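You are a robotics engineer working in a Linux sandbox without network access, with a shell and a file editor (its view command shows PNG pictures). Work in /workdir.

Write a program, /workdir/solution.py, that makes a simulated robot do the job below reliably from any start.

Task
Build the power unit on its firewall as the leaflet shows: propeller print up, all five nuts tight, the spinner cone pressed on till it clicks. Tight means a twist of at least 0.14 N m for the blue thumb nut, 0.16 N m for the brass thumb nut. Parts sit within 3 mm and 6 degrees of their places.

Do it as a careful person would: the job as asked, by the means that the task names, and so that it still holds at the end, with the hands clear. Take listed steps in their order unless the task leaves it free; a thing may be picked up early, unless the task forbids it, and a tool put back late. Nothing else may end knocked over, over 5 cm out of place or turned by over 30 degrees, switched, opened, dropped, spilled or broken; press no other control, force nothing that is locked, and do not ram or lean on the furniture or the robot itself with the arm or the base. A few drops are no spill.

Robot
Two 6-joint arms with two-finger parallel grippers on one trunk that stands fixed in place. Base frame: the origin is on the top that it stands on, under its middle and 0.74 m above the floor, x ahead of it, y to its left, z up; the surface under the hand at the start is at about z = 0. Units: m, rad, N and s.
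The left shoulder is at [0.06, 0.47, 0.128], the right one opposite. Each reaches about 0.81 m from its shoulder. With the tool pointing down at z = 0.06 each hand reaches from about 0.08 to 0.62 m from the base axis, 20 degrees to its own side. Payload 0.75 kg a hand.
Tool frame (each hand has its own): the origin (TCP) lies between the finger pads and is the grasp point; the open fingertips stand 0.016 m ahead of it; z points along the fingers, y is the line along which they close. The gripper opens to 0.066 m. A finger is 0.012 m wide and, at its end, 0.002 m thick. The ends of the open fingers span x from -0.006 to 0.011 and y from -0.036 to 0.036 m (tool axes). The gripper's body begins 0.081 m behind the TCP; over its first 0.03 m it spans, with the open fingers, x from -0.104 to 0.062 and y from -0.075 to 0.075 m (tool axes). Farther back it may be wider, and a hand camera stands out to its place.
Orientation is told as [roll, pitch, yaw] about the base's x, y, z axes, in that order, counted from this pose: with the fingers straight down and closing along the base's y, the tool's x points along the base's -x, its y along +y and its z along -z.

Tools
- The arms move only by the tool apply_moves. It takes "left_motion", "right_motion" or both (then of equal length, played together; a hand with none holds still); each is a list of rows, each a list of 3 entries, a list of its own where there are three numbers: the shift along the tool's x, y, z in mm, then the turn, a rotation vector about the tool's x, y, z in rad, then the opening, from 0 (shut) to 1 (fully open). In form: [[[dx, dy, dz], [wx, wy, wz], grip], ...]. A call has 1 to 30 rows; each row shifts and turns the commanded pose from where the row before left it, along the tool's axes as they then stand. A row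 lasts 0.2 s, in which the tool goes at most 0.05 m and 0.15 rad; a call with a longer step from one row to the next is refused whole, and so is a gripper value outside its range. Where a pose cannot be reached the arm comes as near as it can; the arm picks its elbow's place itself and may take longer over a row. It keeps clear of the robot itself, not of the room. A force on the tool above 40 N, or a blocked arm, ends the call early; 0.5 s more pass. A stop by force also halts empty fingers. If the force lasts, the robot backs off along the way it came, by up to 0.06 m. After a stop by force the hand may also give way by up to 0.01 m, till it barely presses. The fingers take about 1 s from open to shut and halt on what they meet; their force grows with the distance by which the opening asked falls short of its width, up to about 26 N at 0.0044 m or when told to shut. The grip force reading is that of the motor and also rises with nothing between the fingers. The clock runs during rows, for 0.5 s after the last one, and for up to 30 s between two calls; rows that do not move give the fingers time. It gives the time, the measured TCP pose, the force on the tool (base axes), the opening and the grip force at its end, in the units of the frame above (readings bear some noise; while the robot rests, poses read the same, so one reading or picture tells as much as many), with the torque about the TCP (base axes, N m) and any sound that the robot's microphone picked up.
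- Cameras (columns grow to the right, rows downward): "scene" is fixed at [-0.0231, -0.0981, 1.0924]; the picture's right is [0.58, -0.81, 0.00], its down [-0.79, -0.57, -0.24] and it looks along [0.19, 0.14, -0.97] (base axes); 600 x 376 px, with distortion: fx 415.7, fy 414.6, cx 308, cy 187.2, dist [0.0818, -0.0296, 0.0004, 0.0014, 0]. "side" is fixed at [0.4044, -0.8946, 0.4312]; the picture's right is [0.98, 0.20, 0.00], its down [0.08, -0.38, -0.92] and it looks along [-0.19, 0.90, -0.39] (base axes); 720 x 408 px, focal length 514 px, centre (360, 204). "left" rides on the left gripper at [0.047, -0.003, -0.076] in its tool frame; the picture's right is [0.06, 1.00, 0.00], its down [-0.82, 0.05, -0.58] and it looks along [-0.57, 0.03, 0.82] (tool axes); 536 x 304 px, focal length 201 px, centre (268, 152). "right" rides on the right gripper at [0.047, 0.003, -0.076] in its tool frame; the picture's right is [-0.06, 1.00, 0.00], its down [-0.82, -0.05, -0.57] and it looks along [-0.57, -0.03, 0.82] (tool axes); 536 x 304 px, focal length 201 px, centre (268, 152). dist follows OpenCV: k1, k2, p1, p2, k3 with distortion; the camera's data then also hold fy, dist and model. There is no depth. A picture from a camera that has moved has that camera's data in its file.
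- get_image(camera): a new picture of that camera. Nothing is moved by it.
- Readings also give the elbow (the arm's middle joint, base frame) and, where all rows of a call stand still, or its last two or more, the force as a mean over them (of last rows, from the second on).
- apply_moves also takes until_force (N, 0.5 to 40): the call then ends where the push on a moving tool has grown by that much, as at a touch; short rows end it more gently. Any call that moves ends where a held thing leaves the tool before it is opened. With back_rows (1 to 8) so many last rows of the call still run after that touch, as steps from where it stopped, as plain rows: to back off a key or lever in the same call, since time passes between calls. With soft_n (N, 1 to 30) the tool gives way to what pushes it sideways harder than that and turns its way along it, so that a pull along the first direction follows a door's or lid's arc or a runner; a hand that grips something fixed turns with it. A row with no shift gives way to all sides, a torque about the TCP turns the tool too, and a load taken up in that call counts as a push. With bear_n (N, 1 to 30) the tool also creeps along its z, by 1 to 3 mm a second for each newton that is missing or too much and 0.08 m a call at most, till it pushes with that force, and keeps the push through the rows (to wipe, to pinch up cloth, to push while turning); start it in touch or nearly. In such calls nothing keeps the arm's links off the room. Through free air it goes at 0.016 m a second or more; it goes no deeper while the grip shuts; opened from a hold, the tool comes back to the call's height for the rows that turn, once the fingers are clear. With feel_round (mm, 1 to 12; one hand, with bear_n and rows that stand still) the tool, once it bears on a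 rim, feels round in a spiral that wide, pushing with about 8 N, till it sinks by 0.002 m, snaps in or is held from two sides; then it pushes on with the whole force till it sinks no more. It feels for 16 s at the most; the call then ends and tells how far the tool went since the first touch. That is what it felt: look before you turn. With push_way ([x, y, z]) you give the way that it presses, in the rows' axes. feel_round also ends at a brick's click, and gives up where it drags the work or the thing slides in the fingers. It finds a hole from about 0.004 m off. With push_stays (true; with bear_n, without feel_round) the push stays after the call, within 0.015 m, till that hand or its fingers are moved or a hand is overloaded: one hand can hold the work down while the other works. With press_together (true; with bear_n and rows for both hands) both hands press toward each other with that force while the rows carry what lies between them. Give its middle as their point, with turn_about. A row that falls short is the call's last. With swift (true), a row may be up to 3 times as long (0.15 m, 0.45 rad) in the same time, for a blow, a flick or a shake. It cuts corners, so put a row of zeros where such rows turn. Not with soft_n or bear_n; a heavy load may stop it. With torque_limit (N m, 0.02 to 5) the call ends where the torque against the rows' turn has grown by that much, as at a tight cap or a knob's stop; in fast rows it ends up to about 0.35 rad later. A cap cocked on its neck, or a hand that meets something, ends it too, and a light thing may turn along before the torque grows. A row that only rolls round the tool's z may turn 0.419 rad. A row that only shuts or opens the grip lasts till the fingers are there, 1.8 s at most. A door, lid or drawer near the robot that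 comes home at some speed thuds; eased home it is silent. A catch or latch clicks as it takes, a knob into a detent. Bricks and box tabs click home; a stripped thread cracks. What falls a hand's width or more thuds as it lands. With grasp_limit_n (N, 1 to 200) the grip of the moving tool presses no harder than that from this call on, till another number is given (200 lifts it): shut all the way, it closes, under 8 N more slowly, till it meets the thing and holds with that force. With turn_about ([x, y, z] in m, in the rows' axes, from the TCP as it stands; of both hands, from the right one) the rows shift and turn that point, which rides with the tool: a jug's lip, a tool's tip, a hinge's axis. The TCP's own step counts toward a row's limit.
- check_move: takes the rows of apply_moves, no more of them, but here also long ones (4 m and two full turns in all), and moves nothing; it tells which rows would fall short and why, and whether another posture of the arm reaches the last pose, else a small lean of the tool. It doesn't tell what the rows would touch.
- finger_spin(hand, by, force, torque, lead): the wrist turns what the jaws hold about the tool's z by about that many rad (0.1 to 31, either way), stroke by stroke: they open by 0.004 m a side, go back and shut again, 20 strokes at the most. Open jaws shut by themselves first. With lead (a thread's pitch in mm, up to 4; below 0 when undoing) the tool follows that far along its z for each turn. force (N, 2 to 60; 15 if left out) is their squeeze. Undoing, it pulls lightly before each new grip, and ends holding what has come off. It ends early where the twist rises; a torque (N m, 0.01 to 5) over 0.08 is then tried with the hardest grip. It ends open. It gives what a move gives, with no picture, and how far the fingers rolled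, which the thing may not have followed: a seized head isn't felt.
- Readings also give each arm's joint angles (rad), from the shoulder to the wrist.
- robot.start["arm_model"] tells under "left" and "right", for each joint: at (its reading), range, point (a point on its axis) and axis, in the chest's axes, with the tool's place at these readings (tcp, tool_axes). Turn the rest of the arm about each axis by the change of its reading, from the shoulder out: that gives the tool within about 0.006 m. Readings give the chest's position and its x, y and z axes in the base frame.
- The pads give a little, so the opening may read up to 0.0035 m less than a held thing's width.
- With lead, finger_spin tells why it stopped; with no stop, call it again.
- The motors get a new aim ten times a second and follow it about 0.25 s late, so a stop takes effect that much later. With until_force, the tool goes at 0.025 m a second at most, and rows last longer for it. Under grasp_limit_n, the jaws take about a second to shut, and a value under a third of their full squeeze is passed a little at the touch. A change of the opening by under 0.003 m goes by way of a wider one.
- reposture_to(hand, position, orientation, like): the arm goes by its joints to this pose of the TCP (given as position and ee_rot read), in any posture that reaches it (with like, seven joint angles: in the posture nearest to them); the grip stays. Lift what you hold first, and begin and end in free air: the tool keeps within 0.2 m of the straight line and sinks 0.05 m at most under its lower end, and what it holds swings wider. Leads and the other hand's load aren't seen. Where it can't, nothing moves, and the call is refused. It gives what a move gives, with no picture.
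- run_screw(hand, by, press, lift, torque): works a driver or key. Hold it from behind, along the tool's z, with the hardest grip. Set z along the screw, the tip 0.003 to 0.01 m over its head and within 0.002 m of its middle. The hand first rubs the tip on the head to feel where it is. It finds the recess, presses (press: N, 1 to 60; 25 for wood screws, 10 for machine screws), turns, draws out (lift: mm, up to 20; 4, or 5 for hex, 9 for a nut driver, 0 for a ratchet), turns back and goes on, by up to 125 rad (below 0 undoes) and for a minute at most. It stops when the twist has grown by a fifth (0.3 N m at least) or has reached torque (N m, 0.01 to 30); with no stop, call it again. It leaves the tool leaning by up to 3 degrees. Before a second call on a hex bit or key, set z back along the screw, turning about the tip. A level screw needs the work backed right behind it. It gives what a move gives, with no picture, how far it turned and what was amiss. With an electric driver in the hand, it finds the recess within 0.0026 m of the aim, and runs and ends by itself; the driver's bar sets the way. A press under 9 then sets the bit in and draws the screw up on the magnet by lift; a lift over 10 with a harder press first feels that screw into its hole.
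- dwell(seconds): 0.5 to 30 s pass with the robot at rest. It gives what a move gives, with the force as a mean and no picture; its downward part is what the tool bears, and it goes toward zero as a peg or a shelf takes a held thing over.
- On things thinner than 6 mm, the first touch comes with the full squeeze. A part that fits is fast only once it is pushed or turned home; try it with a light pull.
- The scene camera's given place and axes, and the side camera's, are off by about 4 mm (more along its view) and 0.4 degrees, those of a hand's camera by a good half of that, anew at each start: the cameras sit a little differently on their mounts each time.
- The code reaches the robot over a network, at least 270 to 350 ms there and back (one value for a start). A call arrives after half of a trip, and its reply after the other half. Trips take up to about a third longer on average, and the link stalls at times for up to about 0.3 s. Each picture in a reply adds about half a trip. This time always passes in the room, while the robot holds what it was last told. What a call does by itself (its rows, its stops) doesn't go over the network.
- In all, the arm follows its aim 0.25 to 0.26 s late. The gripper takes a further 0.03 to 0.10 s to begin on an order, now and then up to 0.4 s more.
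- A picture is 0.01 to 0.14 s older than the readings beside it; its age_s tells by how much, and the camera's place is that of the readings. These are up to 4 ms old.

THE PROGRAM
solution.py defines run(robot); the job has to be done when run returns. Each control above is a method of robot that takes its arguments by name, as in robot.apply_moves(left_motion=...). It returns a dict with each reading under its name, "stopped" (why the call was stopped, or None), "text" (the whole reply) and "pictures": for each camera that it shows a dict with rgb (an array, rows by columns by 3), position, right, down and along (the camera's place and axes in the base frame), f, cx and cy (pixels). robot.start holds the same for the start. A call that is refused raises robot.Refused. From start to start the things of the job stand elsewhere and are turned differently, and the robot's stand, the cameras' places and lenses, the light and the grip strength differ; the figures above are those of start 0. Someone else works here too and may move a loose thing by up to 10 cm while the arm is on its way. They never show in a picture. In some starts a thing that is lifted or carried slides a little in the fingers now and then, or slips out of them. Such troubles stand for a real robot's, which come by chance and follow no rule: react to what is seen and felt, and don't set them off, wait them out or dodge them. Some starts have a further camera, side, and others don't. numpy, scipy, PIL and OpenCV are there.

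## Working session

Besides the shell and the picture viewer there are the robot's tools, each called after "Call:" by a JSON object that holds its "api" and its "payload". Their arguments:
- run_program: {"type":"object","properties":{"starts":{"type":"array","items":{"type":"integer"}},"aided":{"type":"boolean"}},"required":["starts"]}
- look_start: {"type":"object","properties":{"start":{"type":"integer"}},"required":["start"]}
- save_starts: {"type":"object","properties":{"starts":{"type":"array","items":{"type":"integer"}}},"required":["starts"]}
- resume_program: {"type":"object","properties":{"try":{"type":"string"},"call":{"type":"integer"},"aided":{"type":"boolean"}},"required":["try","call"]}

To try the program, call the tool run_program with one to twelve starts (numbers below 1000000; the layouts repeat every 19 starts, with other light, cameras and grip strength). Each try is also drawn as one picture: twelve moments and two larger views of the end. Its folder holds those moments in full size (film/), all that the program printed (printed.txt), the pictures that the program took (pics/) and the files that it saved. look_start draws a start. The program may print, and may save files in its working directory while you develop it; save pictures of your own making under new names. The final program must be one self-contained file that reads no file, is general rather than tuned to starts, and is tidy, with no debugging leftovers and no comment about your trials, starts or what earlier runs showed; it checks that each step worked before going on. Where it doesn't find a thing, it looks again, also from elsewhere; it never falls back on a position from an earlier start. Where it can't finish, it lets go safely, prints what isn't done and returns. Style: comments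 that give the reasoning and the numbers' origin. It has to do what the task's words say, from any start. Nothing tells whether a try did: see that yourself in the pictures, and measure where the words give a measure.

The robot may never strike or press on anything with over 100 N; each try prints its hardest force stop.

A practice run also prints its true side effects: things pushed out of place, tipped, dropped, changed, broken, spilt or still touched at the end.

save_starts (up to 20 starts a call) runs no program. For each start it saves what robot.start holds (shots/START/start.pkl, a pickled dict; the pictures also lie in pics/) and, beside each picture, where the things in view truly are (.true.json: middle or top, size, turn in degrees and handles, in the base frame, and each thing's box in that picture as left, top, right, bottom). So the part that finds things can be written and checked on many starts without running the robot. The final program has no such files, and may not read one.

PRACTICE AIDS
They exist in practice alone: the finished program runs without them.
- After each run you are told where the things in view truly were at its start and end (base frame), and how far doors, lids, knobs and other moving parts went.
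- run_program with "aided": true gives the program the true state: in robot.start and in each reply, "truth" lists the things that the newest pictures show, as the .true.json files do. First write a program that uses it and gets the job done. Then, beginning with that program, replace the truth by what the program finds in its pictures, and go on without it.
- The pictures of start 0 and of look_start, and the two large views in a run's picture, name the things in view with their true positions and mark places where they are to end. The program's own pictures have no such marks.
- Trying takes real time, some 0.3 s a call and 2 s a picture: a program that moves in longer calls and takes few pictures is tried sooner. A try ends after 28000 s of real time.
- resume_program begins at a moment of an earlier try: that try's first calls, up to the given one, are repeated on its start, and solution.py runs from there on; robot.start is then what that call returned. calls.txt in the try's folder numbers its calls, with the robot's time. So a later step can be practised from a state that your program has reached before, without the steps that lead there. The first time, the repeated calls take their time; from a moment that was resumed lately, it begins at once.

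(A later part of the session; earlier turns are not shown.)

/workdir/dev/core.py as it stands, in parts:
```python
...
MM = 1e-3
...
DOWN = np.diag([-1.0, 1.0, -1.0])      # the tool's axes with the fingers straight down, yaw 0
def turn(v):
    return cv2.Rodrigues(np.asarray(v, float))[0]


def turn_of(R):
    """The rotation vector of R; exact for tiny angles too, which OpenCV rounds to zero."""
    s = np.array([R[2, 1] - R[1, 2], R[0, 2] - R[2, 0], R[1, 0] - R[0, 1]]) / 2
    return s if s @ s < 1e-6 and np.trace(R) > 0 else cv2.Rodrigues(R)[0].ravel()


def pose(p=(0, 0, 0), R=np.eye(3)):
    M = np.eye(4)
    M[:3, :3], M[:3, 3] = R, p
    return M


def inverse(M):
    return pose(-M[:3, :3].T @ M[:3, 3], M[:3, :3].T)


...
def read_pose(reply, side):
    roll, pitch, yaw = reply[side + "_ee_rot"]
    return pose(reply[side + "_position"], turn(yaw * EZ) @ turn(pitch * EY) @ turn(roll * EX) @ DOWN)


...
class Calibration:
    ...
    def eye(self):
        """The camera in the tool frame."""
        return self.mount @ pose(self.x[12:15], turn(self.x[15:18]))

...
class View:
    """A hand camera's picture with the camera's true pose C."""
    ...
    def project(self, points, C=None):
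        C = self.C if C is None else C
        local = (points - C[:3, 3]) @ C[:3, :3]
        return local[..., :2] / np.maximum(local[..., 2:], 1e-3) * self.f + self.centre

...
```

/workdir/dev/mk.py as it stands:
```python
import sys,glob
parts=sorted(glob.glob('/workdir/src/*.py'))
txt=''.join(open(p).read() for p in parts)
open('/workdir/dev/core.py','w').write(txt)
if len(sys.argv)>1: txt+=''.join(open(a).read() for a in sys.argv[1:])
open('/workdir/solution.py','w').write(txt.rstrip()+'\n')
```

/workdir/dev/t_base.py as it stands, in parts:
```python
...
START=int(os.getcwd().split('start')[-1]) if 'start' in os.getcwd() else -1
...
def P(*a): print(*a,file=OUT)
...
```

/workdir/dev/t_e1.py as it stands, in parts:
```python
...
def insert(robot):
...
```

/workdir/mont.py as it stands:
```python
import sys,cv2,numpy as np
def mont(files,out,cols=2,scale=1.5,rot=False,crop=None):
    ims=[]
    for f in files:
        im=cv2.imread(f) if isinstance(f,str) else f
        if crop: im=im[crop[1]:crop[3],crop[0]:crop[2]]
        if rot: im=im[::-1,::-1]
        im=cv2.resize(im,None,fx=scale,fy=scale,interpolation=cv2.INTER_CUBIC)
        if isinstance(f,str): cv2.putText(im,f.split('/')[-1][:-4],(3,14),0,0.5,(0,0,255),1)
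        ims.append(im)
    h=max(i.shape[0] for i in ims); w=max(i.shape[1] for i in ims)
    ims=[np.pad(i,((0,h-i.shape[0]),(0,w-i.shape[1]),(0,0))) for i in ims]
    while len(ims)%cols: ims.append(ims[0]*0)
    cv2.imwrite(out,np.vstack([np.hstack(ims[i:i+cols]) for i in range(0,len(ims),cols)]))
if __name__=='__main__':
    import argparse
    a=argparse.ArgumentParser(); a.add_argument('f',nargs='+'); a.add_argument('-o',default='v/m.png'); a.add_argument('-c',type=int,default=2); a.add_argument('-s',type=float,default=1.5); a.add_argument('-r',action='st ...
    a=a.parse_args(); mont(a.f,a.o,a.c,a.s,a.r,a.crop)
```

```bash
cd /workdir; grep -v look runs/005_start1/out.txt | cut -c1-210 | sed 's/  */ /g' | head -90
```

```text
1 err [-0.6 1. -0.2] [-0.4 -0. -0.1] F [5.3, -4.9, 3.1] open 0.0660 
2 err [-0.3 -1.3 -0. ] [-0.2 0. -0. ] F [5.8, 3.4, 2.4] open 0.0660 
3 err [-0.1 0.9 -2.5] [0.6 0. 0.2] F [-5.2, 8.9, -4.5] open 0.0660 
5 err [ 1.3 -0.1 -3.8] [ 0.6 -0.3 -0. ] F [2.3, -2.0, 3.7] open 0.0660 
7 err [-0.6 0.1 -1.9] [ 0.1 0.5 -0.3] F [5.6, -7.5, 0.8] open 0.0660 
9 err [-0.6 -0.6 -1.6] [ 0.2 0.5 -0.1] F [5.1, -5.3, 2.0] open 0.0660 
11 err [-0.4 1.8 1.2] [-0.2 -0.1 -0. ] F [5.8, -7.0, 0.6] open 0.0660 
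13 err [-0.6 -0.3 3.1] [-0.7 -0.2 0.3] F [3.1, -2.7, -1.4] open 0.0660 
15 err [ 0.2 0.2 -2.2] [0.4 0.3 0.1] F [-5.6, 10.1, -2.4] open 0.0660 
step [ 15. 45. -30. 20. 20. 15.] 6 1 dq [ 16. 43.2 -30.9 12. 19.3 11.8] lead [ 1.6 12. -4. 4.3 0.6 5.1] tq [ 2. 8. -9. 1. 3. 1.]
step [ 0. 0. -0. 0. 0. 0.] 1 3 dq [ 0.3 0.9 -1.8 0. 0.9 0.3] lead [ 1.2 11.1 -2.1 4.3 -0.3 4.8] tq [ 3. 12. -7. 1. 3. -1.]
step [ 2. 2. -2. 2. 2. 2.] 1 1 dq [ 1.7 0.6 -1.6 0. 1.1 1.6] lead [ 1.5 12.5 -2.5 6.3 0.5 5.2] tq [ 1. 9. -0. 1. -1. 2.]
step [ 2. 2. -2. 2. 2. 2.] 1 1 dq [ 1.1 7. -3.7 4.1 5.8 0.5] lead [ 2.4 7.5 -0.8 4.2 -3.3 6.6] tq [ 0. 15. -6. 1. 3. 4.]
step [ 2. 2. -2. 2. 2. 2.] 1 1 dq [ 4.8 0.8 -0.4 0.1 -1.3 4.8] lead [-0.4 8.7 -2.4 6.1 0. 3.8] tq [ 2. 13. -5. 1. 3. 1.]
step [ 2. 2. -2. 2. 2. 2.] 1 1 dq [ 3.3 0.5 -1.2 0.1 0.8 3.3] lead [-1.7 10.2 -3.2 8. 1.3 2.5] tq [-1. 11. -4. 1. 1. 1.]
step [ 5. 5. -5. 5. 5. 5.] 1 1 dq [ 5.1 6. -4.2 8.6 6.4 11.1] lead [-1.8 9.2 -4. 4.3 -0.2 -3.5] tq [-1. 18. -6. 1. 1. 2.]
step [ 5. 5. -5. 5. 5. 5.] 1 1 dq [ 4.1 10.1 -12.7 2.3 9.6 1.6] lead [-0.9 4.1 3.7 7.1 -4.7 -0.2] tq [-0. 13. -8. 0. 3. 2.]
step [ 5. 5. -5. 5. 5. 5.] 1 1 dq [ 3.7 0.3 -0.3 7.1 -0.2 2.1] lead [ 0.4 8.8 -1.1 4.9 0.5 2.7] tq [-1. 14. -2. 1. -1. 1.]
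step [ 5. 5. -5. 5. 5. 5.] 5 1 dq [ 5.1 5.3 -1.9 2.5 3.6 4.8] lead [ 0.3 8.5 -4.2 7.4 1.8 2.9] tq [ 1. 12. -6. 1. 3. 2.]
step [ 5. 5. -5. 5. 5. 5.] 5 1 dq [ 5.2 7.1 -8.7 7.6 8.4 4.6] lead [ 0. 6.4 -0.5 4.9 -1.6 3.4] tq [-0. 13. -3. 1. -0. -0.]
step [ 5. 5. -5. 5. 5. 5.] 5 1 dq [ 5.7 9.6 -10.4 3.7 9.7 5.4] lead [-0.7 1.9 5. 6.1 -6.3 3. ] tq [ 1. 5. -10. 1. 4. 4.]
step [ 12. 12. -12. 12. 12. 12.] 2 1 dq [ 12.3 11.3 -14.2 10.3 14.4 9.7] lead [-1. 2.6 7.1 7.8 -8.7 5.3] tq [ 2. 12. -8. 1. 4. 2.]
step [ 12. 12. -12. 12. 12. 12.] 2 1 dq [ 11.3 12.7 -14.2 11.6 13.5 20.9] lead [ -0.3 1.8 9.3 8.2 -10.2 -3.6] tq [ 1. 11. -5. 1. 2. 2.]
step [ 0. 0. -0. 0. 0. 0.] 1 10 dq [-0.2 -0.5 1. 1.8 -2.7 -0.3] lead [-0.1 2.3 8.2 6.3 -7.5 -3.3] tq [ 1. 12. -3. 0. 1. 2.]
step [-15. -45. 30. -20. -20. -15.] 6 1 dq [-10. -7.3 27. -15.5 -20.6 -14.5] lead [ -5.2 -35.4 11.2 1.8 -6.9 -3.9] tq [ -3. -28. 5. -1. -1. -0.]
step [ 0. 0. -0. 0. 0. 0.] 1 3 dq [-0.2 -0.8 0.7 -0. 0.1 -0.2] lead [ -5. -34.6 10.5 1.8 -7. -3.7] tq [ -1. -30. 2. -1. -1. -2.]
step [-2. -2. 2. -2. -2. -2.] 1 1 dq [-3.5 -1.4 0.7 -0.4 -1.2 -3.4] lead [ -3.5 -35.2 11.9 0.2 -7.8 -2.2] tq [ -2. -30. 3. 1. -2. 0.]
step [-2. -2. 2. -2. -2. -2.] 1 1 dq [-1. -4.9 6. -4.5 -6.8 -1.7] lead [ -4.5 -32.3 7.9 2.7 -3. -2.5] tq [ 1. -27. 4. -0. -3. 2.]
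step [-2. -2. 2. -2. -2. -2.] 1 1 dq [-1.9 -1.9 2.2 -0.1 -1.3 -0.9] lead [ -4.6 -32.3 7.6 0.8 -3.7 -3.6] tq [ -2. -33. 1. -1. -1. -3.]
step [-2. -2. 2. -2. -2. -2.] 1 1 dq [-2.5 -0.3 -0.8 -0.3 0.2 -2.5] lead [ -4. -34. 10.5 -0.9 -5.9 -3.1] tq [ 2. -27. -4. -0. 2. -2.]
step [-5. -5. 5. -5. -5. -5.] 1 1 dq [-5.4 -2.5 2.6 -7.4 -1.7 -2.9] lead [ -3.6 -36.4 12.9 1.5 -9.2 -5.3] tq [ 1. -23. -3. -0. 2. -3.]
step [-5. -5. 5. -5. -5. -5.] 1 1 dq [-4.9 -3.4 3.2 -3.7 -6.6 -4.6] lead [ -3.7 -38. 14.8 0.1 -7.6 -5.7] tq [ -2. -23. 5. -1. -2. -3.]
step [-5. -5. 5. -5. -5. -5.] 1 1 dq [ -5.8 -8.7 11.4 -5.1 -9.7 -12.2] lead [ -2.9 -34.3 8.3 0.3 -2.9 1.5] tq [ -1. -27. 4. -1. -3. -2.]
step [-5. -5. 5. -5. -5. -5.] 5 1 dq [-3.9 -2.8 0.3 -7.4 0.6 -5.2] lead [ -4.1 -36.5 13. 2.7 -8.5 1.7] tq [ 0. -27. 0. -1. -0. -2.]
step [-5. -5. 5. -5. -5. -5.] 5 1 dq [ -4.9 -9.5 11.2 -1.4 -10.8 -2.5] lead [ -4.2 -32. 6.8 -0.9 -2.7 -0.8] tq [ 1. -30. 4. -0. -4. -0.]
step [-5. -5. 5. -5. -5. -5.] 5 1 dq [-6.3 -3.9 2.6 -2.4 -4.9 -5.9] lead [ -2.9 -33.1 9.1 -3.4 -2.8 0.2] tq [ 2. -20. 7. -0. -3. -2.]
step [-12. -12. 12. -12. -12. -12.] 2 1 dq [-10.5 -10. 8.2 -16.6 -6.2 -7.5] lead [ -4.4 -35.1 13. 1.2 -8.6 -4.3] tq [ -4. -22. 6. -1. -3. -1.]
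step [-12. -12. 12. -12. -12. -12.] 2 1 dq [-14.4 -11.6 12.5 -7.7 -15.9 -20.8] lead [ -2. -35.5 12.5 -3.1 -4.7 4.5] tq [ 0. -22. 5. -0. -2. -1.]
step [ 0. 0. -0. 0. 0. 0.] 1 10 dq [-0.6 -1.3 0.5 -0. 0.8 -0.7] lead [ -1.3 -34.1 12. -3.1 -5.5 5.1] tq [ -1. -23. 3. -1. -1. -0.]
reposture 1.1000000000000085 [ 0.2 -4.3 -0.5 2.1 -1.2 -0. ] tq [ 1. 10. 2. -1. 1. 1.] t: 85.4
left_position: [0.339, 0.0713, 0.1184]
left_ee_rot: [0.051, 0.03, -1.0]
left_force: [-0.2, 0.9, 1.4]
left_torque: [-0.08, 0.04, -0.01]
left_opening: 0.066
left_grasp_force: 0.1
left_joint angl
step [ 15. 45. -30. 20. 20. 15.] 6 1 dq [ 13.2 43.4 -14.4 18.7 14.8 15.5] lead [ 1.9 -2.7 -16.1 3.4 4. -0.5] tq [ 1. 14. -8. 0. 3. 1.]
step [-30. -90. 60. -40. -40. -30.] 6 1 dq [-25. -45.2 38.5 -34.6 -28.1 -24.5] lead [ -3. -47.5 5.4 -2. -8. -6. ] tq [ -1. -20. 7. -0. -4. -0.]
step [ 15. 45. -30. 20. 20. 15.] 6 1 dq [10.8 1.1 -9.1 12.5 7.8 6.7] lead [ 1.2 -3.6 -15.5 5.5 4.3 2.3] tq [ 2. 8. -8. 1. 3. 3.]
reposture 1.2000000000000028 [ -0.4 -9.3 -14.5 0.2 5.5 -4.7] tq [ 1. 9. -8. -1. 3. -0.] t: 93.3
left_position: [0.3371, 0.0759, 0.1257]
left_ee_rot: [0.054, 0.057, -0.998]
left_force: [-5.7, 9.4, -2.8]
left_torque: [-0.18, -0.05, 0.0]
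left_opening: 0.066
left_grasp_force: 0.1
left_joint 
step [ 15. 45. -30. 20. 20. 15.] 6 1 dq [ 12.9 38.6 -27.3 16.3 19.2 6.9] lead [ 1.8 -2.9 -17.1 3.8 6.3 3.3] tq [ 2. 15. -6. 1. 3. -1.]
step [-30. -90. 60. -40. -40. -30.] 6 1 dq [-25.8 -47.9 47.2 -34.5 -34.6 -25.5] lead [ -2.5 -45. -4.3 -1.6 0.8 -1.2] tq [ -0. -24. 7. -1. -3. 1.]
step [ 15. 45. -30. 20. 20. 15.] 6 1 dq [ 10.9 0.6 -16.6 19.8 15.3 9.4] lead [ 1.6 -0.6 -17.7 -1.5 5.6 4.4] tq [ 0. 16. -7. 1. 4. -1.]
54 err [-1.9 0.2 -4.6] [0.5 0.9 0.1] F [5.8, -4.4, 0.1] open 0.0660 
step [ 15. 45. -30. 20. 20. 15.] 6 1 dq [ 7.7 9.4 -10.5 22.8 10.5 8.2] lead [ 5. 16.3 -14.3 -0.9 5.6 4.1] tq [ 1. 8. -8. 1. 3. 2.]
step [ 0. 0. -0. 0. 0. 0.] 1 3 dq [ 0.3 0.9 -2. 0. 1.1 0.3] lead [ 4.6 15.4 -12.3 -0.9 4.5 3.8] tq [-1. 8. -6. 0. 3. -2.]
step [ 2. 2. -2. 2. 2. 2.] 1 1 dq [ 3.4 7.3 -3.2 1. 3.9 0.9] lead [ 3.2 10.1 -11.1 0.1 2.6 4.9] tq [ 2. 9. -9. -0. 3. 0.]
step [ 2. 2. -2. 2. 2. 2.] 1 1 dq [ 1.9 1.1 -1.1 0. 0. 1.9] lead [ 3.3 11. -12. 2.1 4.6 4.9] tq [ 1. 7. -7. -0. 3. -0.]
step [ 2. 2. -2. 2. 2. 2.] 1 1 dq [ 2.2 0.1 -1.2 5.2 3.2 -0.2] lead [ 3.1 12.9 -12.8 -1.1 3.4 7.1] tq [ 0. 9. -8. 1. 3. 2.]
step [ 2. 2. -2. 2. 2. 2.] 1 1 dq [ 0.8 3.2 -3.4 -0.9 2.1 1.2] lead [ 4.3 11.7 -11.4 1.7 3.3 8. ] tq [ 2. 6. -7. 1. 3. 2.]
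step [ 5. 5. -5. 5. 5. 5.] 1 1 dq [ 2.9 2.4 -1.3 5.4 0.9 7.5] lead [ 6.4 14.3 -15.1 1.3 7.4 5.5] tq [-0. 6. -8. 1. 3. 4.]
step [ 5. 5. -5. 5. 5. 5.] 1 1 dq [ 6.1 6.7 -7.1 4.5 9.7 6.2] lead [ 5.3 12.6 -13. 1.9 2.7 4.3] tq [ 1. 9. -8. 0. 4. 2.]
step [ 5. 5. -5. 5. 5. 5.] 1 1 dq [ 3.3 9.4 -9.9 7.8 7.6 1.9] lead [ 7.1 8.2 -8.1 -0.9 0.1 7.4] tq [ 1. 5. -10. 1. 4. 1.]
step [ 5. 5. -5. 5. 5. 5.] 5 1 dq [ 9.2 4. -4.2 5.2 3.1 8. ] lead [ 2.9 9.2 -8.9 -1.1 2.1 4.4] tq [ 1. 8. -10. 1. 4. 1.]
step [ 5. 5. -5. 5. 5. 5.] 5 1 dq [ 4.7 4.9 -4.3 5.8 3.5 6.3] lead [ 3.2 9.4 -9.5 -1.9 3.6 3.1] tq [ 1. 8. -8. 0. 3. -1.]
step [ 5. 5. -5. 5. 5. 5.] 5 1 dq [ 6.9 7.2 -6.9 -0.2 9.1 6.2] lead [ 1.2 7.2 -7.6 3.3 -0.5 1.9] tq [ 1. 5. -7. 0. 3. 1.]
step [ 12. 12. -12. 12. 12. 12.] 2 1 dq [11.1 7.8 -8.1 10.8 10.8 12.9] lead [ 2.1 11.4 -11.5 4.5 0.6 0.9] tq [ 1. 9. -8. 1. 3. 5.]
step [ 12. 12. -12. 12. 12. 12.] 2 1 dq [ 11. 13.9 -14.3 13.2 9.7 4. ] lead [ 3.1 9.5 -9.2 3.3 2.9 9. ] tq [ 1. 8. -9. 1. 4. 3.]
step [ 0. 0. -0. 0. 0. 0.] 1 10 dq [ 0.6 1.2 -3.1 0. 1.9 0.6] lead [ 2.5 8.3 -6.1 3.3 1. 8.3] tq [ 1. 7. -5. 1. 2. 4.]
step [-15. -45. 30. -20. -20. -15.] 6 1 dq [-12. -17.9 23.1 -11.8 -18.3 -7.8] lead [ -0.5 -18.8 0.8 -4.9 -0.8 1.1] tq [ -1. -15. 5. -1. -2. -1.]
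step [ 0. 0. -0. 0. 0. 0.] 1 3 dq [-0.4 -0.6 0.7 -0. -0. -0.4] lead [ -0.1 -18.2 0.1 -4.8 -0.8 1.5] tq [ -2. -12. 5. -1. -1. -4.]
step [-2. -2. 2. -2. -2. -2.] 1 1 dq [-2.6 -1.5 0.3 0.6 -0.6 -2.9] lead [ 0.5 -18.7 1.8 -7.4 -2.1 2.4] tq [ -1. -13. 2. -1. -1. -5.]
step [-2. -2. 2. -2. -2. -2.] 1 1 dq [-6.4 -0.2 -0.2 -0.4 0.5 -6.2] lead [ 4.8 -20.5 4. -9. -4.6 6.5] tq [ -0. -19. 1. -1. 0. -2.]
step [-2. -2. 2. -2. -2. -2.] 1 1 dq [ 1.8 -3.4 3.4 -11.3 -7. 1.4] lead [ 1. -19.1 2.5 0.3 0.4 3.1] tq [ 1. -17. 7. -1. -3. -1.]
step [-2. -2. 2. -2. -2. -2.] 1 1 dq [-0.7 -0.2 1.7 -0. -1.5 -0.7] lead [ -0.3 -20.9 2.9 -1.6 -0.1 1.8] tq [ -1. -11. 7. -1. -4. -4.]
step [-5. -5. 5. -5. -5. -5.] 1 1 dq [ -8.9 -0.6 1. -0.7 -0.3 -10.6] lead [ 3.6 -25.3 6.9 -6. -4.8 7.4] tq [ -2. -15. 2. -1. 0. -3.]
step [-5. -5. 5. -5. -5. -5.] 1 1 dq [ -4. -10.3 6.8 -3.3 -8.4 -0.9] lead [ 2.6 -20. 5. -7.7 -1.3 3.3] tq [ -2. -13. 9. -1. -3. -2.]
step [-5. -5. 5. -5. -5. -5.] 1 1 dq [-1.4 -1.5 3. -6.8 -0.6 -5.5] lead [ -1. -23.5 7. -6. -5.8 3.7] tq [ -1. -16. 8. -1. -3. -3.]
step [-5. -5. 5. -5. -5. -5.] 5 1 dq [ -3.2 -9.8 9.4 -11. -10.1 1.5] lead [ -2.7 -18.7 2.6 0.1 -0.7 -2.7] tq [ -1. -17. 6. -1. -2. -2.]
step [-5. -5. 5. -5. -5. -5.] 5 1 dq [-9.5 0.9 0.7 0.5 1.8 -8.7] lead [ 1.8 -24.7 6.9 -5.4 -7.5 1. ] tq [ -1. -15. 6. -1. -3. -4.]
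step [-5. -5. 5. -5. -5. -5.] 5 1 dq [ -5. -11.2 8.2 -7.7 -7.4 -7.7] lead [ 1.8 -18.4 3.7 -2.7 -5.1 3.7] tq [ -0. -15. 4. -1. -1. -3.]
step [-12. -12. 12. -12. -12. -12.] 2 1 dq [-12. -5.7 5.9 -12.1 -9.4 -13.6] lead [ 1.8 -24.7 9.8 -2.7 -7.7 5.3] tq [ -2. -16. 7. -1. -3. -2.]
```

```bash
cd /workdir && tail -n +14 runs/005_start39/out.txt | cut -c1-700 | sed 's/  */ /g'
```

```text
14 left look True 303/325 True [ 0.2 -0. 0. ] [ 0.06 -0.05 0. ]
15 err [-0.8 -0.4 -0.8] [ 0.2 -0.6 0.4] F [-1.3, 8.2, 0.6] open 0.0660 
18 left look pre True 103/111 True [-0.3 -0.1 0.1] [-0.02 -0.03 -0.02]
19 err grasp [ 0.5 1. -0.2] [ 0.2 -0.1 -0.1] F [0.6, -1.1, 2.7] open 0.0350 
20 left look at True 63/66 True [ 0. -0. 0.] [ 0.01 -0.02 -0.01]
21 err shut [-0.4 1.4 -1.2] [ 0.2 0.2 -0.2] F [-1.4, 1.4, 5.5] open 0.0115 
 1.7, 0.4]
right_mean force: [1.78, 0.99, 0.28]
right_torque: [-0.01, 0.03, 0.0]
right_opening: 0.066
right_grasp_force: 0.1
right_joint angles: [0.581, -0.367, 0.0, 1.866, -0.003, 1.639, -0.113]
right_elbow: [0.0168, -0.4979, 0.429]
left joints allow a turn about the tool's z of: [2.967, -2.967]
chest position: [0.0001, -0.0, 0.1281]
chest axes: [[1.0, 0.0, 0.0], [0.0, 1.0, 0.0], [0.0, 0.0, 1.0]]
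22 left look shut True 39/42 True [-0. 0.1 0.1] [ 0. -0.01 -0. ]
held [-1.63975744 0. 25.89477708]
24 left look lift True 173/188 True [-0.2 -0.1 -0.1] [ 0.01 -0.01 -0.01]
25 err [-0.9 -0.4 -2.4] [-0.1 0.5 -0.2] F [-6.9, 10.2, -1.9] open 0.0115 
26 left look over True 203/216 True [-0. 0.1 0.1] [ 0.01 -0.01 0. ]
27 err z0.088 [ 0.4 -0.2 -0.8] [ 0.1 -0. -0.1] F [1.4, -1.6, 3.0] open 0.0115 
28 err z0.083 [-0.4 -0.8 -1. ] [ 0.1 0.4 -0.1] F [1.5, -1.0, 3.4] open 0.0115 
29 err z0.080 [-0. -0.3 0.4] [ 0.2 0.2 -0.1] F [3.9, -6.9, 0.6] open 0.0115 
30 left look near True 199/213 True [-0. 0.2 0.2] [-0.01 -0.01 0.01]
31 err z0.068 [ 0.9 -0.8 -1.6] [-0.2 0.1 -0. ] F [0.6, -1.4, 3.4] open 0.0115 
32 left look in True 193/202 True [-0. 0. -0.] [ 0. -0.01 -0.01]
33 err z0.050 [ 0.9 -0.6 0.4] [-0.3 0. -0. ] F [2.5, -3.1, 3.4] open 0.0115 
34 left look in True 174/188 True [ 0.1 0.3 -0. ] [ 0. -0.01 -0.01]
35 err z0.036 [ 1.1 -0.7 0.2] [-0.3 -0.1 0.2] F [3.1, -2.8, 3.4] open 0.0115 
36 left look in True 125/137 True [-0.2 0.1 0.2] [-0.01 0. -0.02]
39 left look after True 205/214 True [-0.1 0.2 0.1] [0. 0.01 0. ]
[(array([-0.038, 0.037, 0.047]), 0), (array([-0.182, 0.362, 0.025]), 0), (array([0.142, 0.31 , 0.025]), 0), (array([ 0.018, -0.183, 0.025]), 0)]
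40 err [-1.4 -0.4 0.3] [-0.7 -0.5 -0.2] F [5.7, -3.7, 0.6] open 0.0295 
43 left look pre True 113/121 True [ 0.6 -0.4 0.1] [-0.01 -0.04 0. ]
44 err grasp [-1. -0.5 0.1] [-0.1 0.1 0.4] F [-0.8, 1.0, 4.6] open 0.0347 
45 left look at True 89/93 True [ 0.2 -0.2 0. ] [ 0. 0. -0.]
46 err shut [-0.6 -0.8 -1. ] [-0.3 -0.1 0.1] F [-1.1, -1.3, 9.1] open 0.0118 
2]
right_mean force: [0.88, 0.29, 0.3]
right_torque: [0.03, -0.01, -0.02]
right_opening: 0.066
right_grasp_force: 0.1
right_joint angles: [0.579, -0.37, 0.0, 1.866, -0.003, 1.639, -0.113]
right_elbow: [0.0161, -0.4989, 0.4289]
left joints allow a turn about the tool's z of: [0.175, -0.349]
chest position: [0.0001, -0.0, 0.1281]
chest axes: [[1.0, 0.0, 0.0], [0.0, 1.0, 0.0001], [0.0, -0.0001, 1.0]]
47 left look shut True 61/64 True [ 0.1 -0.2 -0.1] [ 0.01 -0.02 -0. ]
held [ 0.03724165 0. 25.79382106]
49 left look lift True 99/105 True [ 0.1 -0.1 0.1] [-0.02 -0.01 0.01]
50 err [ 0.7 0.8 -3.8] [0.5 0.5 0.1] F [-9.4, 11.6, -4.3] open 0.0118 
51 left look over True 175/190 True [-0.4 0.1 0. ] [ 0.03 -0. 0.01]
52 err z0.088 [ 0.6 0.7 -5.4] [0.5 0.4 0. ] F [7.2, -7.3, 3.1] open 0.0118 
53 err z0.083 [ 1.2 0.4 -1.5] [ 0.3 0.2 -0.1] F [4.4, -5.5, 2.1] open 0.0118 
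54 err z0.080 [ 0.4 0.2 -4. ] [ 0.2 0.3 -0.1] F [7.6, -7.5, 1.4] open 0.0118 
55 left look near True 148/164 True [-0.3 0.1 -0. ] [ 0.02 -0.01 -0. ]
56 err z0.068 [-0.3 -0.1 -1.3] [-0. 0.1 -0. ] F [5.2, -7.5, 2.3] open 0.0118 
57 left look in True 135/153 True [-0.4 0.2 0.1] [ 0.02 0. -0. ]
58 err z0.050 [-0.2 -0.2 -1. ] [ 0. 0.1 -0.2] F [-1.9, 0.2, 3.1] open 0.0118 
59 left look in True 107/125 True [-0.4 0.2 0.1] [ 0.02 0.01 -0. ]
60 err z0.036 [-0.2 -0.3 0. ] [ 0.1 0.2 -0.3] F [0.3, -2.8, 3.2] open 0.0118 
61 left look in True 87/103 True [-0.5 0.1 0.3] [ 0.01 0.01 -0.02]
64 left look after True 149/164 True [-0.3 0.2 0.2] [ 0.01 -0. 0. ]
[(array([-0.037, 0.037, 0.047]), 0), (array([0.038, 0.037, 0.047]), 0), (array([0.142, 0.31 , 0.025]), 0), (array([ 0.018, -0.183, 0.025]), 0)]
65 err [-0.8 -1.7 -4.2] [-0.8 0.8 -0.2] F [11.6, -3.9, 0.3] open 0.0298 
68 left look pre True 52/56 True [-0.5 0.3 -0.3] [ 0.02 0.03 -0.02]
69 err grasp [-0.8 -0.2 -1.7] [-0. 0.2 -0.1] F [1.3, -0.5, 3.0] open 0.0347 
70 left look at True 30/35 True [-0.2 0.3 -0.1] [0. 0.01 0. ]
71 err shut [-1.4 0.2 -3.5] [ 0.1 0.1 -0.1] F [-1.1, -0.2, 4.7] open 0.0118 
]
right_mean force: [0.3, 0.43, -0.05]
right_torque: [-0.03, 0.02, -0.01]
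right_opening: 0.066
right_grasp_force: 0.1
right_joint angles: [0.579, -0.372, 0.0, 1.866, -0.003, 1.639, -0.113]
right_elbow: [0.0151, -0.4991, 0.429]
left joints allow a turn about the tool's z of: [2.967, -2.967]
chest position: [0.0001, -0.0, 0.1281]
chest axes: [[1.0, 0.0, 0.0001], [0.0, 1.0, 0.0], [-0.0001, 0.0, 1.0]]
72 left look shut True 38/43 True [-0.3 -0. 0. ] [ 0. 0.01 -0.01]
held [-1.44243832 0. 23.54339234]
74 left look lift True 91/94 True [-0.1 0.2 -0.1] [ 0.01 0.01 -0.01]
75 err [ 2.2 1.1 -4.5] [ 0.9 -0.8 0.1] F [-8.3, 14.0, -4.0] open 0.0118 
76 left look over True 161/170 True [0.1 0.1 0.1] [-0. 0. -0.01]
77 err z0.088 [ 0.7 1.2 -6. ] [ 0.8 -0.2 0. ] F [3.9, -7.4, -1.3] open 0.0118 
78 err z0.083 [ 1.3 0.8 -3.4] [ 0.6 -0.1 0. ] F [7.4, -12.0, 2.2] open 0.0115 
79 err z0.080 [ 0.9 0.7 -4.2] [0.5 0. 0.1] F [6.0, -13.4, 2.1] open 0.0115 
80 left look near True 139/157 True [0.3 0.4 0.1] [0.01 0. 0. ]
81 err z0.068 [ 0.9 0.6 -1. ] [0.1 0.2 0.2] F [1.7, -3.7, -1.2] open 0.0115 
82 left look in True 137/151 True [0.3 0.4 0.3] [ 0.01 -0. 0.01]
83 err z0.050 [ 1.8 1.6 -1.4] [ 0.4 -0.2 -0.2] F [1.2, -2.1, 2.4] open 0.0115 
84 left look in True 133/147 True [0. 0.4 0.2] [0.01 0. 0. ]
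85 err z0.036 [ 1.7 1.8 -1.9] [ 0.4 0.3 -0. ] F [0.6, -0.2, 7.3] open 0.0115 
86 left look in True 121/132 True [0.3 0.4 0.3] [ 0.01 -0.01 0.01]
89 left look after True 186/202 True [0.1 0.1 0. ] [-0.01 0.01 -0. ]
[(array([-0.037, 0.037, 0.047]), 0), (array([0.038, 0.037, 0.047]), 0), (array([-0.036, -0.037, 0.047]), 0), (array([ 0.018, -0.183, 0.025]), 0)]
```

```bash
cd /workdir && cat > dev/b1.py <<'EOF'
import sys; sys.path.insert(0,'/workdir/dev')
from core import *
import pickle
np.set_printoptions(precision=1,suppress=True,linewidth=220)
st,LOG=pickle.load(open('runs/005_start1/log.pkl','rb'))
prev=None;i=0
for n,k,o in LOG:
    if n in('apply_moves','reposture_to'):
        M=read_pose(o,'left')
        if n=='apply_moves' and 'left_motion' in k and prev is not None:
            D=np.eye(4)
            for d,w,g in k['left_motion']: D=D@pose(np.array(d)*MM,turn(w))
            A=inverse(prev)@M
            i+=1
            if 8<i<40: print(len(k['left_motion']),'cmd',D[:3,3]*1e3,turn_of(D[:3,:3])*1e3,'act',A[:3,3]*1e3,turn_of(A[:3,:3])*1e3, 'world',(M-prev)[:3,3]*1e3)
        prev=M
print([o for n,k,o in LOG if n=='apply_moves'][12]['text'])
EOF
python3 dev/b1.py | sed 's/  */ /g'
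```

```text
4 cmd [0. 0. 0.] [0. 0. 0.] act [-0.2 -0.2 -0.1] [0. 0. 0.] world [ 0. -0.3 0.1]
2 cmd [-0.1 -1.4 0.3] [ 1.9 2. -0.2] act [-0.2 -0.8 -0.2] [0. 0. 0.] world [-0.6 -0.6 0.2]
2 cmd [-0.1 -1.4 0.3] [ 1.9 2. -0.2] act [ 0.2 -1.4 2.3] [4. 9. 0.3] world [-1.3 -0.5 -2.3]
2 cmd [-0.1 -1.4 0.4] [ 1.9 2. -0.2] act [-0.4 -2.4 0.2] [-0. -1. -0.] world [-1.8 -1.6 -0.3]
2 cmd [-0.1 -1.4 0.4] [ 1.9 2. -0.2] act [-0.1 -1.6 -0.2] [0. 0. 0.] world [-1.3 -1. 0.1]
2 cmd [-0.2 -3.5 0.9] [ 4.7 5. -0.5] act [ 0.3 -4.2 1.6] [ 8.2 8.2 -6.8] world [-3.7 -2. -1.7]
2 cmd [-0.1 -3.5 0.9] [ 4.6 5. -0.5] act [-1.1 -2.5 1.1] [1.9 7. 2.2] world [-1.5 -2.2 -1.2]
2 cmd [-0.1 -3.5 0.9] [ 4.6 5.1 -0.4] act [-0. -3.2 0. ] [ 7. -0. 1.] world [-2.7 -1.8 -0.1]
6 cmd [-0.1 -3.5 0.9] [ 4.5 5.1 -0.4] act [ 0.3 -3. 2. ] [2. 7. 0.1] world [-2.7 -1.3 -2. ]
6 cmd [-0.1 -3.5 0.9] [ 4.5 5.2 -0.4] act [-0.2 -4.1 0.8] [7. 7. 0.1] world [-3.3 -2.4 -0.9]
6 cmd [-0. -3.4 0.9] [ 4.4 5.2 -0.4] act [-0.4 -3.6 1.6] [3. 9. 0.] world [-2.8 -2.2 -1.6]
3 cmd [-0. -8.3 2.3] [10.4 12.7 -0.8] act [-0. -8.1 1.3] [ 8.9 12. 2. ] world [-6.8 -4.4 -1.3]
3 cmd [ 0.1 -8.2 2.4] [10.1 12.9 -0.7] act [-0.2 -7.9 2. ] [ 9.9 12.9 -10.1] world [-6.6 -4.3 -2. ]
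11 cmd [0. 0. 0.] [0. 0. 0.] act [-0.3 -0.3 0.1] [ 2. -2. 0.] world [-0.1 -0.4 -0.1]
7 cmd [ 3.1 11.2 -13.2] [-16.6 -36.4 1.5] act [1.3 8.2 4.4] [-14.4 -2. 5. ] world [ 5.8 5.9 -4.4]
4 cmd [0. 0. 0.] [0. 0. 0.] act [ 0.2 0.1 -0.2] [0. 0. 0.] world [0. 0.2 0.2]
2 cmd [ 0. 1.4 -0.4] [-1.8 -2.1 0.1] act [-0.2 1.8 -0.5] [-0. -2. 0.] world [1.6 0.8 0.5]
2 cmd [ 0. 1.4 -0.4] [-1.8 -2.1 0.1] act [-0. 1.4 -0.6] [-4.1 -6. 1. ] world [1.2 0.7 0.6]
2 cmd [ 0. 1.4 -0.4] [-1.8 -2.1 0.1] act [ 0.2 1. -0.3] [ 0.1 -1. -1. ] world [0.7 0.7 0.3]
2 cmd [ 0. 1.4 -0.4] [-1.8 -2.1 0.2] act [-0.2 1.3 -0.4] [ 0. -1. -0.] world [1.2 0.5 0.4]
2 cmd [ 0.1 3.4 -0.9] [-4.5 -5.2 0.4] act [ 0.1 4.1 -0.5] [-6.8 -2. -2. ] world [3.4 2.3 0.5]
2 cmd [ 0.1 3.4 -0.9] [-4.6 -5.2 0.4] act [-0.7 3.1 -0.7] [-3. -7. -0.1] world [3. 1.1 0.7]
2 cmd [ 0.1 3.4 -0.9] [-4.6 -5.1 0.4] act [ 0.6 3.9 -0.8] [-4.5 -7.1 6.9] world [2.9 2.6 0.9]
6 cmd [ 0.1 3.4 -0.9] [-4.7 -5.1 0.5] act [ 0.1 3.4 -1.2] [-7.1 -2. 2. ] world [2.8 1.9 1.3]
6 cmd [ 0.2 3.4 -0.9] [-4.7 -5. 0.5] act [ 0.5 2.7 -1.2] [-0.9 -9. -2.2] world [2. 1.8 1.3]
6 cmd [ 0.2 3.4 -0.9] [-4.8 -5. 0.5] act [-0.3 3.6 -1. ] [-2. -6. -0.1] world [3.2 1.6 1.1]
3 cmd [ 0.5 8.3 -2.1] [-11.6 -11.7 1.3] act [ 0.7 8.5 -2.3] [-16. -8. -1.3] world [6.7 5.1 2.6]
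3 cmd [ 0.7 8.3 -2. ] [-11.9 -11.4 1.5] act [-0. 8.6 -1.6] [ -7.2 -14.3 7.4] world [7.2 4.6 2. ]
11 cmd [0. 0. 0.] [0. 0. 0.] act [ 0.3 0.3 -0.5] [0. 0. 0.] world [0.1 0.4 0.5]
7 cmd [ -3.3 -11.9 12.7] [19.5 34.3 -1.7] act [ -0.5 -11. 16.5] [18.3 43.2 -3.2] world [ -8.5 -5.5 -17. ]
7 cmd [ 8.1 23.1 -25.4] [-40. -68. 3.5] act [ 4.4 19.2 -10.1] [-33.3 -33.2 3.4] world [13.9 13.3 11. ]
t: 40.8
left_position: [0.3303, 0.0641, 0.1232]
left_ee_rot: [0.033, 0.031, -0.995]
left_force: [-6.0, 9.5, -1.8]
left_torque: [-0.11, -0.14, -0.07]
left_opening: 0.066
left_grasp_force: 0.1
left_joint angles: [0.997, 0.503, 0.0, 1.201, -0.033, 1.47, 0.003]
left_elbow: [0.1669, 0.3048, 0.3621]
right_position: [0.2679, -0.3338, 0.2506]
right_ee_rot: [-0.004, 0.002, 0.697]
right_force: [1.8, 0.7, 0.4]
right_torque: [0.06, 0.0, -0.02]
right_opening: 0.066
right_grasp_force: 0.0
right_joint angles: [0.583, -0.361, 0.0, 1.864, -0.003, 1.641, -0.115]
right_elbow: [0.018, -0.498, 0.43]
left joints allow a turn about the tool's z of: [2.967, -2.967]
chest position: [0.0, -0.0, 0.1281]
chest axes: [[1.0, 0.0, 0.0], [0.0, 1.0, 0.0], [0.0, 0.0, 1.0]]
```

```bash
cd /workdir && cat > dev/b2.py <<'EOF'
import sys; sys.path.insert(0,'/workdir/dev')
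from core import *
import pickle
np.set_printoptions(precision=1,suppress=True,linewidth=220)
st,LOG=pickle.load(open('runs/005_start1/log.pkl','rb'))
def rpy(M):
    R=M[:3,:3]@DOWN.T; return np.array([np.arctan2(R[2,1],R[2,2]),-np.arcsin(R[2,0]),np.arctan2(R[1,0],R[0,0])])
print(st['left_position'],st['left_ee_rot'],st['right_position'],st['right_ee_rot'])
C=read_pose(st,'left'); C[:3,:3]=DOWN; i=0
for n,k,o in LOG:
    if n=='reposture_to': break
    if n=='apply_moves' and 'left_motion' in k:
        M=read_pose(o,'left')
        for d,w,g in k['left_motion']: C=C@pose(np.array(d)*MM,turn(w))
        i+=1
        if i>7: print(len(k['left_motion']),'cmd',C[:3,3]*1e3,rpy(C)*1e3,'act',M[:3,3]*1e3,rpy(M)*1e3)
EOF
python3 dev/b2.py | sed 's/  */ /g'
```

```text
[0.3404, 0.099, 0.229] [0.01, 0.007, 0.0] [0.3482, -0.2316, 0.2301] [-0.003, 0.009, 0.002]
14 cmd [339.6 71.1 133. ] [ 54.6 -13.1 -995.3] act [338.6 74.2 137.1] [ 49. -9. -993.]
7 cmd [332.1 62.2 119.8] [ 34.9 21.2 -992. ] act [332.2 65.5 125.2] [ 37. 22. -995.]
4 cmd [332.1 62.2 119.8] [ 34.9 21.2 -992. ] act [332.2 65.2 125.3] [ 37. 22. -995.]
2 cmd [331. 61.4 119.4] [ 33. 23.1 -991.7] act [331.6 64.6 125.5] [ 37. 22. -995.]
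2 cmd [329.9 60.6 119. ] [ 31.1 25.1 -991.4] act [330.3 64.1 123.2] [ 33. 31. -995.]
2 cmd [328.8 59.7 118.6] [ 29.2 27. -991.2] act [328.5 62.5 122.9] [ 33. 30. -995.]
2 cmd [327.7 58.9 118.2] [ 27.3 29. -990.9] act [327.2 61.5 123. ] [ 33. 30. -995.]
2 cmd [324.9 56.9 117.2] [ 22.7 34. -990.3] act [323.5 59.5 121.3] [ 25. 38. -988.]
2 cmd [322.1 55. 116.2] [ 18.1 39. -989.7] act [322. 57.3 120.1] [ 23. 45. -990.]
2 cmd [319.2 53. 115.3] [ 13.5 44.1 -989.2] act [319.3 55.5 120. ] [ 16. 45. -991.]
6 cmd [316.4 51.1 114.3] [ 9. 49.2 -988.7] act [316.6 54.2 118. ] [ 14. 52. -991.]
6 cmd [313.5 49.2 113.3] [ 4.5 54.3 -988.3] act [313.3 51.8 117.1] [ 7. 59. -991.]
6 cmd [310.6 47.3 112.4] [ 0.1 59.5 -987.9] act [310.5 49.6 115.5] [ 4. 68. -991.]
3 cmd [303.7 42.8 110.1] [ -10.3 72.2 -987.1] act [303.7 45.2 114.2] [ -5. 80. -993.]
3 cmd [296.6 38.5 107.8] [ -20.3 85.2 -986.6] act [297.1 40.9 112.2] [ -14. 93. -983.]
11 cmd [296.6 38.5 107.8] [ -20.3 85.2 -986.6] act [297. 40.5 112.1] [ -16. 91. -983.]
7 cmd [305.1 46.5 120.9] [ -3.8 48.8 -987.7] act [302.8 46.4 107.7] [ -2. 89. -988.]
4 cmd [305.1 46.5 120.9] [ -3.8 48.8 -987.7] act [302.8 46.6 107.9] [ -2. 89. -988.]
2 cmd [306.2 47.2 121.3] [ -2.1 46.7 -987.8] act [304.4 47.4 108.4] [ -2. 87. -988.]
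2 cmd [307.4 47.9 121.7] [ -0.3 44.6 -987.9] act [305.6 48.1 109. ] [ 2. 81. -989.]
2 cmd [308.5 48.7 122.1] [ 1.5 42.5 -988.1] act [306.3 48.8 109.3] [ 2. 80. -988.]
2 cmd [309.7 49.5 122.5] [ 3.3 40.4 -988.2] act [307.5 49.3 109.7] [ 2. 79. -988.]
2 cmd [312.5 51.4 123.4] [ 7.8 35.2 -988.7] act [310.9 51.6 110.2] [ 9. 77. -986.]
2 cmd [315.4 53.3 124.4] [ 12.3 30. -989.1] act [313.9 52.7 110.9] [ 12. 70. -986.]
2 cmd [318.2 55.2 125.3] [ 16.9 24.9 -989.6] act [316.8 55.3 111.8] [ 16. 63. -993.]
6 cmd [321. 57.2 126.3] [ 21.6 19.9 -990.2] act [319.6 57.2 113.1] [ 23. 61. -995.]
6 cmd [323.8 59.2 127.3] [ 26.3 14.9 -990.8] act [321.6 59. 114.4] [ 24. 52. -993.]
6 cmd [326.6 61.2 128.2] [ 31.1 9.9 -991.5] act [324.8 60.6 115.5] [ 26. 46. -993.]
3 cmd [333.2 66.1 130.6] [ 42.7 -1.7 -993.2] act [331.5 65.7 118.1] [ 42. 38. -992.]
3 cmd [339.6 71.1 133. ] [ 54.6 -13.1 -995.3] act [338.7 70.3 120.1] [ 49. 24. -1000.]
11 cmd [339.6 71.1 133. ] [ 54.6 -13.1 -995.3] act [338.8 70.7 120.6] [ 49. 24. -1000.]
```

```bash
cd /workdir && cat > dev/t_e2.py <<'EOF'
def rpy(M):
    R=M[:3,:3]@DOWN.T; return np.array([np.arctan2(R[2,1],R[2,2]),-np.arcsin(R[2,0]),np.arctan2(R[1,0],R[0,0])])
def go(robot):
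    def mv(d,w,n=1):
        return robot.apply_moves(left_motion=[[list(map(float,d)),list(map(float,w)),1.0]]*n,right_motion=[[list(map(float,d)),list(map(float,w)),1.0]]*n)
    if START==1: pre,d,w=([0,0,0],[0,0,0.02]),[0,0,0],[0,0,0.001]
    if START==20: pre,d,w=([0,0,0],[0,0.02,0]),[0,0,0],[0,0.001,0]
    if START==39: pre,d,w=([0,5,0],[0,0,0]),[0,0.2,0],[0,0,0]
    if START==58: pre,d,w=([0,0,0],[0,0,0.1234]),[0,0,0],[0,0,0.0023]
    mv(*pre,n=2)
    for sg in (1,-1):
        A=[];B=[]
        for i in range(26):
            r=mv(sg*np.array(d),sg*np.array(w))
            if START==39: A.append(r['left_position'][1]*1e3); B.append(r['right_position'][1]*1e3)
            else: k=1 if START==20 else 2; A.append(r['left_ee_rot'][k]*1e3); B.append(r['right_ee_rot'][k]*1e3)
        P(np.round(A,1)); P(np.round(B,1))
EOF
python3 dev/mk.py dev/t_base.py dev/t_e2.py; cat > dev/lv.py <<'EOF'
import sys; sys.path.insert(0,'/workdir/dev'); sys.path.insert(0,'/workdir')
from core import *
from mont import mont
import pickle
np.set_printoptions(precision=2,suppress=True,linewidth=220)
def views(run):
    st,LOG=pickle.load(open('/workdir/runs/'+run+'/log.pkl','rb'))
    out=[]
    for n,k,o in LOG:
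        if n=='view':
            v=View(o['pic'],o['C']); v.__dict__.update(tag=o.get('tag',''),side=k,tool=o['tool'],opening=o['opening'],n=o.get('n'),other=o.get('other')); out.append(v)
    return st,out
def bgr(v): return np.ascontiguousarray(v.rgb[...,::-1].astype(np.uint8))
def crop(v,p,half,size=240,gain=1):
    uv=v.project(np.array(p,float)); s=size/(2*half*v.f/max(((np.array(p)-v.C[:3,3])@v.C[:3,2]),0.02))
    A=np.array([[s,0,size/2-s*uv[0]],[0,s,size/2-s*uv[1]]])
    im=cv2.warpAffine(np.clip(bgr(v)*float(gain),0,255).astype(np.uint8),A,(size,size),flags=cv2.INTER_CUBIC)
    return im,A
def truths(st,name):
    s=[t for t in st['truth'] if 'stand' in t['name']][0]
    return [(np.array(t['centre'])-np.r_[s['centre'][:2],0],t) for t in st['truth'] if name in t['name']]
EOF
python3 - <<'EOF'
import sys; sys.path.insert(0,'/workdir/dev')
from lv import *
st,V=views('005_start20')
ims=[]
for name,half in [('spacer',.022),('blue',.02),('brass',.022),('washer',.02),('backplate',.035),('cone',.04)]:
    p,t=truths(st,name)[1 if name=='spacer' else 0]
    vs=[v for v in V if v.tag==name]
    print(name,len(vs))
    ims+=[crop(v,p,half,220)[0] for v in vs]+[np.zeros((220,220,3),np.uint8)]*(3-len(vs))
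mont(ims,'v/m.png',6,1)
EOF
```

```text
spacer 3
blue 3
brass 3
washer 3
backplate 3
cone 3
```

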